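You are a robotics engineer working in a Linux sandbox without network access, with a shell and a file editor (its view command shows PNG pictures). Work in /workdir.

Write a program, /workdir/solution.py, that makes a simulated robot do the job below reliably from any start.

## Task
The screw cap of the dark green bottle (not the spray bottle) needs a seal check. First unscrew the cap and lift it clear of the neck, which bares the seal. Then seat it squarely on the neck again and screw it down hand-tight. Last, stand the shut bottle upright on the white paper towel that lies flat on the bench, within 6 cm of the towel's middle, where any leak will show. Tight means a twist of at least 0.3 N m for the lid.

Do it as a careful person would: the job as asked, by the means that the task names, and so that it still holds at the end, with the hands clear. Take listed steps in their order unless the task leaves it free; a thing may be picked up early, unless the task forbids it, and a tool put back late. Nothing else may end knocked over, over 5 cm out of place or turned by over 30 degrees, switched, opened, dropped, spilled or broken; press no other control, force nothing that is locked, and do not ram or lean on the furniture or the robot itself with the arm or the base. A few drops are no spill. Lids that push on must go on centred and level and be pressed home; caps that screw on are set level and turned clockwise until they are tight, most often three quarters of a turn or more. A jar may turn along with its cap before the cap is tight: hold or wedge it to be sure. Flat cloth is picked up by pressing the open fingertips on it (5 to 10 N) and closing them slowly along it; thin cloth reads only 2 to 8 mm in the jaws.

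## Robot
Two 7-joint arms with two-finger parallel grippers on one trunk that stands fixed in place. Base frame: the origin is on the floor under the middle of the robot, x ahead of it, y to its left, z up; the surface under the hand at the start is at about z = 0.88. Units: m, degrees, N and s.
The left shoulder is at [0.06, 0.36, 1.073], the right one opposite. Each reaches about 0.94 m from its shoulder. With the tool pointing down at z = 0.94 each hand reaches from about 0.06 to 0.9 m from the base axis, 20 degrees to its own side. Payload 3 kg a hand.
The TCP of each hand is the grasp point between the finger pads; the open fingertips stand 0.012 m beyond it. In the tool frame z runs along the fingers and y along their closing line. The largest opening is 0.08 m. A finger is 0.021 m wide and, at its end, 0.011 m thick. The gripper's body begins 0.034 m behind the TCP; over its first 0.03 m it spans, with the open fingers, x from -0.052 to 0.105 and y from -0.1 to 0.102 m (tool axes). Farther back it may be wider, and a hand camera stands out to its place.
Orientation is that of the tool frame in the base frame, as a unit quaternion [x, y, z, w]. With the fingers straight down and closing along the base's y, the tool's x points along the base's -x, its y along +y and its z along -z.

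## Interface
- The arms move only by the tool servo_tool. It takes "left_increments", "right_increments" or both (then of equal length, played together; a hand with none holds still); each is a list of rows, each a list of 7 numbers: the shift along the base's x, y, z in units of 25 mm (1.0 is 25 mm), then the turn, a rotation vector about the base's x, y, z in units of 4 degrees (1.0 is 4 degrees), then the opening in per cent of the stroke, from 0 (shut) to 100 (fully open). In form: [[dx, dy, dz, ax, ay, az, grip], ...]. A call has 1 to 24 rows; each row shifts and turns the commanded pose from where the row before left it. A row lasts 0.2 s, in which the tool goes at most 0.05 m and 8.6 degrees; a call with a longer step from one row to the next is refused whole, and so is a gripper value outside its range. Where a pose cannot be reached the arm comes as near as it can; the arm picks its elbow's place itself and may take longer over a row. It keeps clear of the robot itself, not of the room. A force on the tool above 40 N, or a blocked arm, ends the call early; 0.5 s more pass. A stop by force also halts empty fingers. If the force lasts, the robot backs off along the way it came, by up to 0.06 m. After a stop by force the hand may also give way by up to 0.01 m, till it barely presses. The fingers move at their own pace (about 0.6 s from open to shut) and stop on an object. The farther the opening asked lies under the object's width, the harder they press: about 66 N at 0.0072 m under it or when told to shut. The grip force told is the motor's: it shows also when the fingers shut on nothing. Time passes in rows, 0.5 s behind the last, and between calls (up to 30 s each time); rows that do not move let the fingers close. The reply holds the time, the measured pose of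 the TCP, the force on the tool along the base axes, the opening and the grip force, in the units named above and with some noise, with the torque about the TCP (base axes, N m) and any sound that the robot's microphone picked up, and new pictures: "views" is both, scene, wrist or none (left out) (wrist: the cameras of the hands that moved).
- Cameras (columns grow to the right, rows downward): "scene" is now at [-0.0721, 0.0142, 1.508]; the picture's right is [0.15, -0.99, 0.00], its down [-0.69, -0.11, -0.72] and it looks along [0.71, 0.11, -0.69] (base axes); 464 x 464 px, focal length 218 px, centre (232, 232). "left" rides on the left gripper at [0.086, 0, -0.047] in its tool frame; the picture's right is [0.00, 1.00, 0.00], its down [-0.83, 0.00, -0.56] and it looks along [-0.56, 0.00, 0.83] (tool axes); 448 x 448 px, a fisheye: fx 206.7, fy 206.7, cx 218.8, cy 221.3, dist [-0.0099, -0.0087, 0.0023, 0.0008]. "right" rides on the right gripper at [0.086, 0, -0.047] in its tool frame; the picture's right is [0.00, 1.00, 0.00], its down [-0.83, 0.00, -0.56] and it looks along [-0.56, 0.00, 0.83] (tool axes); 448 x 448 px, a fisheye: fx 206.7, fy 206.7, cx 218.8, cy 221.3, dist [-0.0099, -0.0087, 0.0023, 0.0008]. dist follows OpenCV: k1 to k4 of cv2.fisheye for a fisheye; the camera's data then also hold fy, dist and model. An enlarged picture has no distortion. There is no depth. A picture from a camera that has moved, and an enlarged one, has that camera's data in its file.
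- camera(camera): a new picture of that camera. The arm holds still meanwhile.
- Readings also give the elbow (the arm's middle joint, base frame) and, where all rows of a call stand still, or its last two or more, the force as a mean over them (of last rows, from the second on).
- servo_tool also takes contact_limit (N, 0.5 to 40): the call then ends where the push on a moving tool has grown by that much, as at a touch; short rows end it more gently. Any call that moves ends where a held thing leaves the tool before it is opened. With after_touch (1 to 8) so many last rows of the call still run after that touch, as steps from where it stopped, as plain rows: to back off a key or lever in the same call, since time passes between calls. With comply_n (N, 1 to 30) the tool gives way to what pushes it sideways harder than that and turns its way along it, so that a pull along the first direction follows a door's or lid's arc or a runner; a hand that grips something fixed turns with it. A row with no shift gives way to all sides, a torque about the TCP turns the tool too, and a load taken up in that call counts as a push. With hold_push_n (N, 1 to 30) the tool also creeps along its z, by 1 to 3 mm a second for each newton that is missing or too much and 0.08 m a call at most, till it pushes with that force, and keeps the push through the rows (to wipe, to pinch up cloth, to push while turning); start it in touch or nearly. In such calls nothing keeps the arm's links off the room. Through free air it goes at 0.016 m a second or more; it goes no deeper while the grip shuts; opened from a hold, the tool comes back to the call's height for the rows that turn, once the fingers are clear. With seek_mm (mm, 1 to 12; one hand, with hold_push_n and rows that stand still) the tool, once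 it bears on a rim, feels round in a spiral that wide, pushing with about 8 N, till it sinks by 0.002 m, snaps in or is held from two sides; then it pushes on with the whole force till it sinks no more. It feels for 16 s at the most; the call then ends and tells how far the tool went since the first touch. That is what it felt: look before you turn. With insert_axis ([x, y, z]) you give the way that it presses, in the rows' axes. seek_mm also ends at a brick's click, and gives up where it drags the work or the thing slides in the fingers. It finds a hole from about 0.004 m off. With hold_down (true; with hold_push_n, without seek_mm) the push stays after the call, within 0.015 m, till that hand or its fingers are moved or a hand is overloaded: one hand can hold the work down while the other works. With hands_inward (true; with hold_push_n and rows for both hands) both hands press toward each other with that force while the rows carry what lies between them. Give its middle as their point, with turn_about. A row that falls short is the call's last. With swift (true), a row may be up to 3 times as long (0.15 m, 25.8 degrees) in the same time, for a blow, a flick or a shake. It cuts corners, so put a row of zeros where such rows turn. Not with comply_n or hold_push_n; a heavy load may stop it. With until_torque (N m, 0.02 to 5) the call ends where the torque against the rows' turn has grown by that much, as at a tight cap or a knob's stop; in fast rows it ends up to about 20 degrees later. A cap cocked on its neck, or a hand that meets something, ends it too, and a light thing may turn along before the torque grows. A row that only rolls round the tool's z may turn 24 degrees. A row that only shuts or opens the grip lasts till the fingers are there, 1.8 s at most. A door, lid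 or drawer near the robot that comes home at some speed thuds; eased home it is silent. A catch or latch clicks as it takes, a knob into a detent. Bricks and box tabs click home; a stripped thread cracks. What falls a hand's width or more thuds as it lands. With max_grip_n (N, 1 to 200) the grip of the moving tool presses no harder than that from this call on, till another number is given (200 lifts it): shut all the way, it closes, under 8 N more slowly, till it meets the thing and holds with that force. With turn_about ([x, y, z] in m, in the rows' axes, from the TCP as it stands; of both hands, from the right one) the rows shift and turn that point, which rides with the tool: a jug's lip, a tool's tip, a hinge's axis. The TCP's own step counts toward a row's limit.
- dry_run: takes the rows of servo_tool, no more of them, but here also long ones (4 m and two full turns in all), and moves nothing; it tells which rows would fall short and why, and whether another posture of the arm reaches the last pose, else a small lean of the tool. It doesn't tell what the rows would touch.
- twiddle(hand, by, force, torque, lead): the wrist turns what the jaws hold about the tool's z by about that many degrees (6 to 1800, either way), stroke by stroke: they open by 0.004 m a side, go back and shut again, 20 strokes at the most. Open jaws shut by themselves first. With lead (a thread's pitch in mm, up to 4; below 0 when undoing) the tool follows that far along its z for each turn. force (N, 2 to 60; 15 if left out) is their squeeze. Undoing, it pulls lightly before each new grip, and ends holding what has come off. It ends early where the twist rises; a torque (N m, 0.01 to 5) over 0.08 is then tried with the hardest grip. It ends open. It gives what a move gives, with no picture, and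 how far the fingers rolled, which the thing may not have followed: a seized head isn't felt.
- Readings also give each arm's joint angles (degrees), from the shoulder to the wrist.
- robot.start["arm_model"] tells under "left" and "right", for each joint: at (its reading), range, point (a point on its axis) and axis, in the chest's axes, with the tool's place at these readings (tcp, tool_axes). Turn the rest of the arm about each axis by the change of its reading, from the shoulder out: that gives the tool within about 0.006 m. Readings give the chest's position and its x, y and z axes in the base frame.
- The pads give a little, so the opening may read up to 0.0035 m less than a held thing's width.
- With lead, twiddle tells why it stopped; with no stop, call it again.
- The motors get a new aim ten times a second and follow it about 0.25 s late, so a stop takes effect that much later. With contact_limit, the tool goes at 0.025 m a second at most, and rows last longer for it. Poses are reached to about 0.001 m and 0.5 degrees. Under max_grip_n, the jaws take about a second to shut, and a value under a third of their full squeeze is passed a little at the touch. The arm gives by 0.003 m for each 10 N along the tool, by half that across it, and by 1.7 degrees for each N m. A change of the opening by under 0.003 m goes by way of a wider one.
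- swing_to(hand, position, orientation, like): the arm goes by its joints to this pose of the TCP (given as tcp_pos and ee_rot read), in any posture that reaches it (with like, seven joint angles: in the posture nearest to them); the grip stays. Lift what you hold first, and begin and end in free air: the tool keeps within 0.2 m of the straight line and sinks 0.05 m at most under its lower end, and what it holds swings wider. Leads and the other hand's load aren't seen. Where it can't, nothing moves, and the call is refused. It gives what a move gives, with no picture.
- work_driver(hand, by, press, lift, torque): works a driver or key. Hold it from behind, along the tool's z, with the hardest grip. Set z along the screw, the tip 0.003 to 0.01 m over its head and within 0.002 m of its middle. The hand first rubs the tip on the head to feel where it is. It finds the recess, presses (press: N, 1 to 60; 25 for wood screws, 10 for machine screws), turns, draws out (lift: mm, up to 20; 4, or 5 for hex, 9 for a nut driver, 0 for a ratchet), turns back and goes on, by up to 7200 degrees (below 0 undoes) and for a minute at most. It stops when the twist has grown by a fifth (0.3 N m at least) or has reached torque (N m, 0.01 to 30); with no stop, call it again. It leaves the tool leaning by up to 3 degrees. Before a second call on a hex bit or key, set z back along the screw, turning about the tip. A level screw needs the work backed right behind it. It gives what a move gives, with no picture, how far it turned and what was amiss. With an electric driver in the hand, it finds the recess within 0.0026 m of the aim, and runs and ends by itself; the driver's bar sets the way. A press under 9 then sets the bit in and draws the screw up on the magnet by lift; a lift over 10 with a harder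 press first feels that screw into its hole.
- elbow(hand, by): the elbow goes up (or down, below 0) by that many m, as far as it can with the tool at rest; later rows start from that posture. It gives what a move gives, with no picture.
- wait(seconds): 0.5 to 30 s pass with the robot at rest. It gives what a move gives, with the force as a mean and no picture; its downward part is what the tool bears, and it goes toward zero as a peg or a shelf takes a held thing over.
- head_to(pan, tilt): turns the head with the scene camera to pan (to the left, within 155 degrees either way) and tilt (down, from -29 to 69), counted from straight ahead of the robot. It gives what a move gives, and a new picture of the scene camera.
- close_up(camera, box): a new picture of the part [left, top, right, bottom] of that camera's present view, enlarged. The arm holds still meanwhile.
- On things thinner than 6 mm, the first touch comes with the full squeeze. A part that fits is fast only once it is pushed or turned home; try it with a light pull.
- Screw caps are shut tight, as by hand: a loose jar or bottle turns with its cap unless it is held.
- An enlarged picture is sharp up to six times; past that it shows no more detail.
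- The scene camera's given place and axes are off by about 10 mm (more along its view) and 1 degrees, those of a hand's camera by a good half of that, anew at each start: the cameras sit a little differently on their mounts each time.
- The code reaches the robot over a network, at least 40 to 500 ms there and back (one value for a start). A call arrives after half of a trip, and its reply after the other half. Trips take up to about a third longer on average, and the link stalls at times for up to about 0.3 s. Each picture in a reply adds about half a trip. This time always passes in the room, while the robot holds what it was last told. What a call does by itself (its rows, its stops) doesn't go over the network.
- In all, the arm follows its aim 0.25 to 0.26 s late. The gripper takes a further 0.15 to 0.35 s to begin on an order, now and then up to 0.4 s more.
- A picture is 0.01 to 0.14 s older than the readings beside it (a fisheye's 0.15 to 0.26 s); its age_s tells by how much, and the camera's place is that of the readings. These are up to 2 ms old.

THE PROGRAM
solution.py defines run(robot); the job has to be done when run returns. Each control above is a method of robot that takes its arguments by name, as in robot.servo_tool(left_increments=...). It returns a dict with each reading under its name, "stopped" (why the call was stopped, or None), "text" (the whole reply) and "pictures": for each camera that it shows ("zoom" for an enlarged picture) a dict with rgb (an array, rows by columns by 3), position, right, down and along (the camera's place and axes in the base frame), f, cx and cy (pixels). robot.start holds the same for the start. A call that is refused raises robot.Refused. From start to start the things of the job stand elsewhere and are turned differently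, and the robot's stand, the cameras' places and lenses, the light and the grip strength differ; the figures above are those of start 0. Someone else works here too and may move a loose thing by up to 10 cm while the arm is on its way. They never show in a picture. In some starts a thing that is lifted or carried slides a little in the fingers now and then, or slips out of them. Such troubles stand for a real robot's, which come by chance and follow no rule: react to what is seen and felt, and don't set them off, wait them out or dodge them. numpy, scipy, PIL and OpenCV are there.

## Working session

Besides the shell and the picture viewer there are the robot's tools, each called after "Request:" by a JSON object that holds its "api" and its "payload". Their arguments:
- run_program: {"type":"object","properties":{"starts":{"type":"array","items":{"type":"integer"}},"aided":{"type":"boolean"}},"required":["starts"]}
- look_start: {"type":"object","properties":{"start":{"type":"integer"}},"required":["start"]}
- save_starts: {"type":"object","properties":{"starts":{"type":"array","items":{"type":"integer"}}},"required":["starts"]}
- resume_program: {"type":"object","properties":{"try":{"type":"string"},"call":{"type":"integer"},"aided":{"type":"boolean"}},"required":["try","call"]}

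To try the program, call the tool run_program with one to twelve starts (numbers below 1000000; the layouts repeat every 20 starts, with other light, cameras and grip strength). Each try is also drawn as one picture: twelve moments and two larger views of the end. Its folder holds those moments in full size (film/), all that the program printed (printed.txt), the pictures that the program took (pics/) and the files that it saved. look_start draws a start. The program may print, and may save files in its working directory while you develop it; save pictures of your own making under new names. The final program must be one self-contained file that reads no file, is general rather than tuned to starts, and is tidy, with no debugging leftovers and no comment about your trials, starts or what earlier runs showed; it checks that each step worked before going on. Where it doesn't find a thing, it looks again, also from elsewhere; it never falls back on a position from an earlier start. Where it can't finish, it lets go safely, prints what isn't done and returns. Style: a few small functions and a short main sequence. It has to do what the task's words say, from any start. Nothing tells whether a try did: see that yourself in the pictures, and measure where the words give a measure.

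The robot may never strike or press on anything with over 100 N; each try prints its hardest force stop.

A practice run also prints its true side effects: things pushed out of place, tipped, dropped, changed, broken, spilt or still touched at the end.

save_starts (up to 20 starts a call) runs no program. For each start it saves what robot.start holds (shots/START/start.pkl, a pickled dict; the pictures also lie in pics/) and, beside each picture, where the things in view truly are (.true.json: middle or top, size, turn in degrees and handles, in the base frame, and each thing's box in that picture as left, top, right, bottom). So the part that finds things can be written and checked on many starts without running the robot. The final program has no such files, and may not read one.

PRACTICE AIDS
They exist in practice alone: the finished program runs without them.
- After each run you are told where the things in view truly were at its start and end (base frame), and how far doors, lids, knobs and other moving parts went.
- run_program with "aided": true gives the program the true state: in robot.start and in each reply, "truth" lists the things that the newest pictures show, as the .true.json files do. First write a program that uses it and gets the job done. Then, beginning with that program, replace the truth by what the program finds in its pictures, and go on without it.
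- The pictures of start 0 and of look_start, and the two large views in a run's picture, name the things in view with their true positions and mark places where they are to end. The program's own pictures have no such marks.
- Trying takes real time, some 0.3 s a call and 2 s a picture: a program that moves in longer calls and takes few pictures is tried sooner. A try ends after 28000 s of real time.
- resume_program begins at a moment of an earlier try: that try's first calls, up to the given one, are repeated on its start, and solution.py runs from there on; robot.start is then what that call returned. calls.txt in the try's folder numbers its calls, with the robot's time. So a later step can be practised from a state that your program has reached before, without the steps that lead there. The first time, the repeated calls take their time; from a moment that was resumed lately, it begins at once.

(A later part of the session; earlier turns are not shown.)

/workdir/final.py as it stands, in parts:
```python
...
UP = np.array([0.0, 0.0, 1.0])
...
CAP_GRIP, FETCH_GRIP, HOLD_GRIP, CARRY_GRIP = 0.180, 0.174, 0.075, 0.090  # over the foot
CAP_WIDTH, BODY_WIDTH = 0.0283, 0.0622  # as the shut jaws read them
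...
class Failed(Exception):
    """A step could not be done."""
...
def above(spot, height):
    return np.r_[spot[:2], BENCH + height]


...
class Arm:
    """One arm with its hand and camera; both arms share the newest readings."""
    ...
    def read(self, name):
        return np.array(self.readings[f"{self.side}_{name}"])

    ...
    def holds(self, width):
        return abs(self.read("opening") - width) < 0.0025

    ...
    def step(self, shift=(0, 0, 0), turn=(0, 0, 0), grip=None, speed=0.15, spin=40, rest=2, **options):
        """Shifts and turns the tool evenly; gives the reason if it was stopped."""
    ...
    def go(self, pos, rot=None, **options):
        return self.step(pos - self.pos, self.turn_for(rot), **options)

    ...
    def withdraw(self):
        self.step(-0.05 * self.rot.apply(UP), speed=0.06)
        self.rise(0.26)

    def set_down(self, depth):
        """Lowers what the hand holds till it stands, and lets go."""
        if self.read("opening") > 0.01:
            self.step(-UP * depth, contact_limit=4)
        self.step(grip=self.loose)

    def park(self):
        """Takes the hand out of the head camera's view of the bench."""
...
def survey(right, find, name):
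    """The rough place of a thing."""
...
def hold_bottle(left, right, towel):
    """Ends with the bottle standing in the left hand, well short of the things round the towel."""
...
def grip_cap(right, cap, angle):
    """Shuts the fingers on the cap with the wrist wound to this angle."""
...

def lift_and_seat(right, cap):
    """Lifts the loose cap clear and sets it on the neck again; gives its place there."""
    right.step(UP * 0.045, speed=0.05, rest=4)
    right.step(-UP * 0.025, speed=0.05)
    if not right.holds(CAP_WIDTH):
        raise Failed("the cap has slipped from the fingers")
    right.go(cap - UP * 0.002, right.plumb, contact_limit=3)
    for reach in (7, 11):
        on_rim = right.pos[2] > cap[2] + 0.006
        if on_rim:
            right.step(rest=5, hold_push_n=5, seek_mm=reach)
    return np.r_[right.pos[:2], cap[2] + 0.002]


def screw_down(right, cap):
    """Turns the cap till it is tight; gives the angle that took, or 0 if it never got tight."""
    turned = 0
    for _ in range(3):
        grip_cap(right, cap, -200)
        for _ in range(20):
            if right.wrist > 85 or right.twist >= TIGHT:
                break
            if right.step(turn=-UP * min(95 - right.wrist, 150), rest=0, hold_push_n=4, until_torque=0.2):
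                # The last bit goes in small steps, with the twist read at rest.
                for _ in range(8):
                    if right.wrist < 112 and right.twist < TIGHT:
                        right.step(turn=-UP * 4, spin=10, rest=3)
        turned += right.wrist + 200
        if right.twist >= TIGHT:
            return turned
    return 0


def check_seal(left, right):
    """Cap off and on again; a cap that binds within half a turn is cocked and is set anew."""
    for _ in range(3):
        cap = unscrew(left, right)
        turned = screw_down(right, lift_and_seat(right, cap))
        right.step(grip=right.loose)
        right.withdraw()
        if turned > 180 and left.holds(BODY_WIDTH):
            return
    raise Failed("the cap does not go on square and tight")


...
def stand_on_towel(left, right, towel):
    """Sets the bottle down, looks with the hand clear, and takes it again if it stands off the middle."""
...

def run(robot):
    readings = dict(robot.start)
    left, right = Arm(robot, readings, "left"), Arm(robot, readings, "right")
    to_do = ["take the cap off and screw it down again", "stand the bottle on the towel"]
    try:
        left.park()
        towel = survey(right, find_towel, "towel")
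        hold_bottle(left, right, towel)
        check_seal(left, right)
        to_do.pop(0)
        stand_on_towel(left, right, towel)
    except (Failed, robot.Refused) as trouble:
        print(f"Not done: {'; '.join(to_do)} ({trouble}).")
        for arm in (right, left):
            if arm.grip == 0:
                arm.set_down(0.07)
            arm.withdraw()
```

```bash
cd /workdir && cp final.py final_v1.py && python - <<'EOF'
s=open('final.py').read()
old=s[s.index("def lift_and_seat(right, cap):"):s.index("def screw_down(right, cap):")]
new='''def lift_clear(right):
    """Lifts the loose cap well off the neck and brings it back to just over it."""
    right.step(UP * 0.045, speed=0.05, rest=4)
    right.step(-UP * 0.025, speed=0.05)
    if not right.holds(CAP_WIDTH):
        raise Failed("the cap has slipped from the fingers")


def seat(right, cap):
    """Sets the cap on the neck, feeling round if it lands on the rim; gives its place there."""
    right.go(cap - UP * 0.002, right.plumb, contact_limit=3)
    for reach in (7, 11):
        on_rim = right.pos[2] > cap[2] + 0.006
        if on_rim:
            right.step(rest=5, hold_push_n=5, seek_mm=reach)
    return np.r_[right.pos[:2], cap[2] + 0.002]


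'''
s=s.replace(old,new)
s=s.replace('''        turned = screw_down(right, lift_and_seat(right, cap))
''','''        lift_clear(right)
        turned = screw_down(right, seat(right, cap))
''')
old=s[s.index("def run(robot):"):]
new='''# ---------------------------------------------------------------- the job

def let_go(left, right):
    """Leaves the cap on the neck and the bottle on its foot, and takes the hands clear."""
    if left.grip == 0 and right.grip == 0 and right.holds(CAP_WIDTH):
        seat(right, above(left.pos, CAP_GRIP))
    for arm in (right, left):
        if arm.grip == 0:
            arm.set_down(0.07)
        arm.withdraw()


def run(robot):
    readings = dict(robot.start)
    left, right = Arm(robot, readings, "left"), Arm(robot, readings, "right")
    to_do = ["take the cap off and screw it down again", "stand the bottle on the towel"]
    try:
        left.park()
        towel = survey(right, find_towel, "towel")
        hold_bottle(left, right, towel)
        check_seal(left, right)
        to_do.pop(0)
        stand_on_towel(left, right, towel)
    except (Failed, robot.Refused) as trouble:
        print(f"Not done: {'; '.join(to_do)} ({trouble}).")
        let_go(left, right)
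'''
s=s.replace(old,new)
open('final.py','w').write(s)
EOF
diff final_v1.py final.py; grep -c seek_mm runs/01[1-4]_*/log.txt | grep -v ":0"
cat > part_inject2.py <<'EOF'

_run2 = _run
def _run(robot):
    b = [t for t in robot.start["truth"] if t["name"] == "green cleaner bottle"][0]["centre"]
    mode = {481: "H", 469: "I", 486: "J", 451: "K"}.get(round(b[0] * 1000))
    print("MODE", mode)
    G = globals()
    def once(name, change):
        fn = G[name]; done = []
        def call(*a, **k):
            if done: return fn(*a, **k)
            done.append(1); print("INJECT", name); return change(fn, *a, **k)
        G[name] = call
    if mode == "H":
        def fail(fn, right):
            right.step(UP * 0.04); raise Failed("made-up trouble")
        once("lift_clear", fail)
    if mode == "I": once("seat", lambda fn, r, cap: fn(r, cap + [0.003, -0.003, 0]))
    if mode == "J": once("seat", lambda fn, r, cap: fn(r, cap + [-0.006, 0.002, 0]))
    if mode == "K":
        def fail(fn, right, cap):
            grip_cap(right, cap, -200); raise Failed("made-up trouble")
        once("screw_down", fail)
    _run2(robot)
EOF
cat final.py part_dev.py part_inject2.py > solution.py
```

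```text
427,428c427,428
< def lift_and_seat(right, cap):
<     """Lifts the loose cap clear and sets it on the neck again; gives its place there."""
---
> def lift_clear(right):
>     """Lifts the loose cap well off the neck and brings it back to just over it."""
432a433,436
> 
> 
> def seat(right, cap):
>     """Sets the cap on the neck, feeling round if it lands on the rim; gives its place there."""
464c468,469
<         turned = screw_down(right, lift_and_seat(right, cap))
---
>         lift_clear(right)
>         turned = screw_down(right, seat(right, cap))
496a502,513
> # ---------------------------------------------------------------- the job
> 
> def let_go(left, right):
>     """Leaves the cap on the neck and the bottle on its foot, and takes the hands clear."""
>     if left.grip == 0 and right.grip == 0 and right.holds(CAP_WIDTH):
>         seat(right, above(left.pos, CAP_GRIP))
>     for arm in (right, left):
>         if arm.grip == 0:
>             arm.set_down(0.07)
>         arm.withdraw()
> 
> 
510,513c527
<         for arm in (right, left):
<             if arm.grip == 0:
<                 arm.set_down(0.07)
<             arm.withdraw()
---
>         let_go(left, right)
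runs/011_start10/log.txt:1
runs/011_start11/log.txt:1
runs/011_start12/log.txt:1
runs/011_start5/log.txt:1
runs/011_start6/log.txt:1
runs/011_start7/log.txt:1
runs/011_start8/log.txt:1
runs/011_start9/log.txt:1
runs/012_start13/log.txt:1
runs/012_start14/log.txt:1
runs/012_start15/log.txt:1
runs/012_start18/log.txt:1
runs/012_start19/log.txt:1
runs/012_start20/log.txt:1
runs/012_start21/log.txt:1
runs/013_start25/log.txt:1
runs/013_start26/log.txt:1
runs/013_start27/log.txt:1
runs/013_start29/log.txt:1
runs/013_start31/log.txt:1
runs/013_start33/log.txt:1
runs/013_start37/log.txt:1
runs/014_start40/log.txt:1
runs/014_start41/log.txt:1
runs/014_start43/log.txt:1
runs/014_start45/log.txt:2
runs/014_start53/log.txt:1
```

Request:
{"api": "run_program", "payload": {"starts": [46,40,45,42], "aided": true}}

```text
start 46: the program ran to its end; ended at 128 s after 47 calls; force stops 0; side effects: none; picture: runs/018_start46/film.png
truly, at the start (base frame, m): green cleaner bottle middle [0.481, 0.02, 0.971], turned -35.0 degrees; paper towel middle [0.752, 0.089, 0.886]; lid middle [0.481, 0.02, 1.058], turned -35.0 degrees; felt buffing pad middle [0.68, 0.34, 0.902], turned 0.0 degrees; cork sanding block middle [0.69, 0.47, 0.893], turned 75.0 degrees; hand brush middle [0.65, -0.25, 0.919], turned 88.0 degrees; wax tin lid middle [0.79, 0.24, 0.905], turned 0.0 degrees; steel joint pin middle [0.77, 0.551, 0.926], turned 0.0 degrees; mixing cup middle [0.82, 0.42, 0.905], turned 0.0 degrees; tin of cue wax middle [0.79, 0.24, 0.892], turned 0.0 degrees; steel joint pin middle [0.77, 0.577, 0.926], turned 0.0 degrees
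truly, at the end (base frame, m): green cleaner bottle middle [0.483, 0.021, 0.971], turned -34.0 degrees; paper towel middle [0.752, 0.089, 0.886]; lid middle [0.483, 0.021, 1.062], turned -89.0 degrees; hand brush middle [0.65, -0.25, 0.919], turned 88.0 degrees; kitchen scale tare button middle [0.764, -0.155, 0.899], slid to -0.0 (shut 0.0, open 0.002); felt buffing pad middle [0.68, 0.34, 0.902], turned 0.0 degrees
truly, parts that move: kitchen scale tare button slides from 0 (shut) to 2 (open) mm: -0 at the start, -0 to -0 on the way, -0 at the end
Not done: take the cap off and screw it down again; stand the bottle on the towel (made-up trouble).

start 40: the program ran to its end; ended at 157 s after 73 calls; force stops 0; side effects: none; picture: runs/018_start40/film.png
truly, at the start (base frame, m): green cleaner bottle middle [0.469, 0.013, 0.971], turned -45.0 degrees; paper towel middle [0.702, -0.011, 0.886]; hand brush middle [0.6, -0.35, 0.919], turned 88.0 degrees; kitchen scale tare button middle [0.714, -0.255, 0.899], slid to -0.0 (shut 0.0, open 0.002); lid middle [0.469, 0.013, 1.058], turned -45.0 degrees; kitchen scale middle [0.8, -0.2, 0.889], turned -90.0 degrees; steel joint pin middle [0.72, 0.451, 0.926], turned 0.0 degrees; felt buffing pad middle [0.63, 0.24, 0.902], turned 0.0 degrees; cork sanding block middle [0.64, 0.37, 0.893], turned 75.0 degrees; steel joint pin middle [0.72, 0.477, 0.926], turned 0.0 degrees; pliers middle [0.737, -0.442, 0.888], turned 70.0 degrees; mixing cup middle [0.77, 0.32, 0.905], turned 0.0 degrees; brass joint pin middle [0.72, 0.503, 0.926], turned 0.0 degrees; paper towel roll sheet middle [1.032, 0.18, 1.303]; wax tin lid middle [0.74, 0.14, 0.905], turned 0.0 degrees; resin pump middle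 [0.978, 0.268, 1.043], slid to -0.0 (shut 0.0, open 0.018)
truly, at the end (base frame, m): green cleaner bottle middle [0.704, -0.015, 0.972], turned -22.0 degrees; paper towel middle [0.702, -0.012, 0.885]; lid middle [0.704, -0.015, 1.059], turned 17.0 degrees; wax tin lid middle [0.74, 0.14, 0.905], turned 0.0 degrees; tin of cue wax middle [0.74, 0.14, 0.892], turned 0.0 degrees; hand brush middle [0.6, -0.35, 0.919], turned 88.0 degrees; felt buffing pad middle [0.63, 0.24, 0.902], turned 0.0 degrees; kitchen scale tare button middle [0.714, -0.255, 0.899], slid to -0.0 (shut 0.0, open 0.002); mixing cup middle [0.86, 0.01, 0.905], turned 0.0 degrees; hardener pump middle [0.978, 0.142, 1.043], slid to -0.0 (shut 0.0, open 0.018); kitchen scale middle [0.8, -0.2, 0.889], turned -90.0 degrees; mixing cup middle [0.93, 0.0, 0.905], turned 0.0 degrees; mixing cup middle [0.77, 0.32, 0.905], turned 0.0 degrees; resin pump middle [0.978, 0.268, 1.043], slid to -0.0 (shut 0.0, open 0.018); cork sanding block middle [0.64, 0.37, 0.893], turned 75.0 degrees; isopropyl alcohol bottle trigger middle [1.052, -0.02, 1.06], turned to -0.0 degrees (shut 0.0, open 20.0)
truly, parts that move: kitchen scale tare button slides from 0 (shut) to 2 (open) mm: -0 at the start, -0 to -0 on the way, -0 at the end; resin pump slides from 0 (shut) to 18 (open) mm: -0 at the start, -0 to -0 on the way, -0 at the end; clamp jaw turns from -25 (shut) to 20 (open) degrees: -0.3 at the start, -0.3 to -0.3 on the way, -0.3 at the end; readout unit button slides from 0 (shut) to 2 (open) mm: -0 at the start, -0 to -0 on the way, -0 at the end; readout on-off button slides from 0 (shut) to 2 (open) mm: -0 at the start, -0 to -0 on the way, -0 at the end; clamp jaw turns from -23 (shut) to 20 (open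) degrees: -0.9 at the start, -0.9 to -0.9 on the way, -0.9 at the end; three-wing lock knob turns from 0 (shut) to 120 (open) degrees: 0 at the start, 0 to 0 on the way, 0 at the end; hardener pump slides from 0 (shut) to 18 (open) mm: -0 at the start, -0 to -0 on the way, -0 at the end

start 45: the program ran to its end; ended at 179 s after 71 calls; force stops 0; side effects: none; picture: runs/018_start45/film.png
truly, at the start (base frame, m): green cleaner bottle middle [0.486, -0.074, 0.971], turned 78.0 degrees; paper towel middle [0.752, 0.039, 0.886]; lid middle [0.486, -0.074, 1.058], turned 77.0 degrees; hand brush middle [0.65, -0.3, 0.919], turned 88.0 degrees; felt buffing pad middle [0.68, 0.29, 0.902], turned 0.0 degrees
truly, at the end (base frame, m): green cleaner bottle middle [0.75, 0.042, 0.972], turned 101.0 degrees; paper towel middle [0.752, 0.039, 0.885]; lid middle [0.75, 0.042, 1.059], turned 143.0 degrees; wax tin lid middle [0.79, 0.19, 0.905], turned 0.0 degrees; tin of cue wax middle [0.79, 0.19, 0.892], turned 0.0 degrees; hand brush middle [0.65, -0.3, 0.919], turned 88.0 degrees; felt buffing pad middle [0.68, 0.29, 0.902], turned 0.0 degrees; kitchen scale tare button middle [0.764, -0.205, 0.899], slid to -0.0 (shut 0.0, open 0.002); mixing cup middle [0.91, 0.06, 0.905], turned 0.0 degrees; hardener pump middle [1.028, 0.192, 1.043], slid to -0.0 (shut 0.0, open 0.018); kitchen scale middle [0.85, -0.15, 0.889], turned -90.0 degrees; mixing cup middle [0.82, 0.37, 0.905], turned 0.0 degrees; mixing cup middle [0.98, 0.05, 0.905], turned 0.0 degrees; resin pump middle [1.028, 0.318, 1.043], slid to -0.0 (shut 0.0, open 0.018); cork sanding block middle [0.69, 0.42, 0.893], turned 75.0 degrees; epoxy hardener bottle middle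 [1.05, 0.192, 0.946], turned 90.0 degrees
truly, parts that move: clamp jaw turns from -25 (shut) to 20 (open) degrees: -0.3 at the start, -0.3 to -0.3 on the way, -0.3 at the end; clamp jaw turns from -23 (shut) to 20 (open) degrees: -0.9 at the start, -0.9 to -0.9 on the way, -0.9 at the end; kitchen scale tare button slides from 0 (shut) to 2 (open) mm: -0 at the start, -0 to -0 on the way, -0 at the end; hardener pump slides from 0 (shut) to 18 (open) mm: -0 at the start, -0 to -0 on the way, -0 at the end; isopropyl alcohol bottle trigger turns from 0 (shut) to 20 (open) degrees: -0 at the start, -0 to -0 on the way, -0 at the end; resin pump slides from 0 (shut) to 18 (open) mm: -0 at the start, -0 to -0 on the way, -0 at the end

start 42: the program ran to its end; ended at 109 s after 52 calls; force stops 0; side effects: none; picture: runs/018_start42/film.png
truly, at the start (base frame, m): green cleaner bottle middle [0.451, -0.071, 0.971], turned 173.0 degrees; paper towel middle [0.802, 0.039, 0.886]; lid middle [0.451, -0.071, 1.058], turned 173.0 degrees; hand brush middle [0.7, -0.3, 0.919], turned 88.0 degrees; felt buffing pad middle [0.73, 0.29, 0.902], turned 0.0 degrees; wax tin lid middle [0.84, 0.19, 0.905], turned 0.0 degrees
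truly, at the end (base frame, m): green cleaner bottle middle [0.45, -0.072, 0.971], turned 173.0 degrees; paper towel middle [0.802, 0.039, 0.886]; lid middle [0.45, -0.072, 1.062], turned 118.0 degrees; hand brush middle [0.7, -0.3, 0.919], turned 88.0 degrees
truly, parts that move: clamp jaw turns from -25 (shut) to 20 (open) degrees: -0.3 at the start, -0.3 to -0.3 on the way, -0.3 at the end; kitchen scale tare button slides from 0 (shut) to 2 (open) mm: -0 at the start, -0 to -0 on the way, -0 at the end
Not done: take the cap off and screw it down again; stand the bottle on the towel (made-up trouble).
```

```bash
cd /workdir && cp final.py solution.py && for r in 018_start40 018_start45 018_start46 013_start25 013_start29 013_start33 014_start53; do echo $r; grep -B1 seek_mm runs/$r/log.txt | sed -E 's/ q\[[^]]*\]//; s/TRUE.*//' | cut -c1-330; done; python -m pyflakes solution.py 2>/dev/null; grep -n "truth\|open(\|print(" solution.py; wc -l solution.py
```

```text
018_start40
#40 94s servo_ R p[471.5 11.3 1075.0] F[-0.1 -0.3 -0.1] T[-0.01 0.02 0.00] o28.3/57 contact_limit=3 >> stopped in row 2 (right hand): touch 
#41 99s servo_ R p[469.1 12.2 1063.3] F[-0.7 0.2 0.9] T[0.05 -0.02 -0.01] o28.3/58 hold_push_n=5 seek_mm=7 >> the right tool went since the first touch: [-0.0024, 0.0008, -0.0117] | stopped in row 6 (right hand): it sank and bears again, or is held from two sides; the commanded pose is now the measured one 
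018_start45
#38 100s servo_ R p[481.7 -72.5 1075.1] F[0.5 -0.7 0.9] T[-0.01 -0.03 -0.01] o28.3/64 contact_limit=3 >> stopped in row 2 (right hand): touch 
#39 110s servo_ R p[486.3 -72.8 1062.4] F[-1.1 -0.8 0.0] T[-0.02 0.01 0.00] o28.3/64 hold_push_n=5 seek_mm=7 >> the right tool went since the first touch: [0.0043, -0.0006, -0.0125] | stopped in row 6 (right hand): it sank and bears again, or is held from two sides; the commanded pose is now the measured one 
018_start46
#38 107s servo_ R p[483.6 20.5 1073.0] F[-0.1 0.5 0.8] T[0.01 0.00 -0.01] o28.2/54 contact_limit=3 >> stopped in row 2 (right hand): touch 
#39 112s servo_ R p[484.1 21.7 1063.7] F[-0.2 0.2 0.5] T[0.02 -0.02 0.01] o28.2/55 hold_push_n=5 seek_mm=7 >> the right tool went since the first touch: [0.0008, 0.0011, -0.0093] | stopped in row 6 (right hand): it sank and bears again, or is held from two sides; the commanded pose is now the measured one 
013_start25
#38 85s servo_ R p[486.5 -72.4 1072.9] F[-0.1 0.9 0.7] T[-0.01 0.02 -0.02] o28.4/50 contact_limit=3 views=wrist >> stopped in row 2 (right hand): touch 
#39 89s servo_ R p[487.0 -72.8 1063.4] F[0.5 -0.7 1.0] T[0.04 -0.01 0.01] o28.4/50 hold_push_n=5 seek_mm=7 views=wrist >> the right tool went since the first touch: [0.0005, -0.0005, -0.0093] | stopped in row 6 (right hand): it sank and bears again, or is held from two sides; the commanded pose is now the measured one 
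013_start29
#60 134s servo_ R p[515.0 -128.6 1072.4] F[0.2 0.5 0.6] T[0.02 0.01 -0.03] o28.3/51 contact_limit=3 views=wrist >> stopped in row 2 (right hand): touch 
#61 140s servo_ R p[517.5 -129.2 1062.9] F[-0.4 0.0 0.4] T[-0.03 0.00 0.00] o28.3/51 hold_push_n=5 seek_mm=7 views=wrist >> the right tool went since the first touch: [0.0023, -0.0008, -0.0094] | stopped in row 6 (right hand): it sank and bears again, or is held from two sides; the commanded pose is now the measured one 
013_start33
#63 151s servo_ R p[539.6 -148.6 1075.0] F[0.3 -0.2 0.8] T[0.00 -0.03 0.00] o28.7/58 contact_limit=3 views=wrist >> stopped in row 2 (right hand): touch 
#64 159s servo_ R p[542.7 -150.5 1063.6] F[0.1 -0.7 0.4] T[-0.01 0.00 0.00] o28.7/58 hold_push_n=5 seek_mm=7 views=wrist >> the right tool went since the first touch: [0.0028, -0.002, -0.0113] | stopped in row 6 (right hand): it sank and bears again, or is held from two sides; the commanded pose is now the measured one 
014_start53
#86 225s servo_ R p[543.6 -147.4 1072.5] F[-0.3 0.2 0.4] T[-0.02 -0.02 0.03] o28.6/55 contact_limit=3 >> stopped in row 2 (right hand): touch 
#87 229s servo_ R p[545.1 -147.0 1063.1] F[1.5 -0.2 0.2] T[-0.01 -0.02 -0.02] o28.6/54 hold_push_n=5 seek_mm=7 >> the right tool went since the first touch: [0.0012, 0.0003, -0.0094] | stopped in row 6 (right hand): it sank and bears again, or is held from two sides; the commanded pose is now the measured one 
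526:        print(f"Not done: {'; '.join(to_do)} ({trouble}).")
527 solution.py
```

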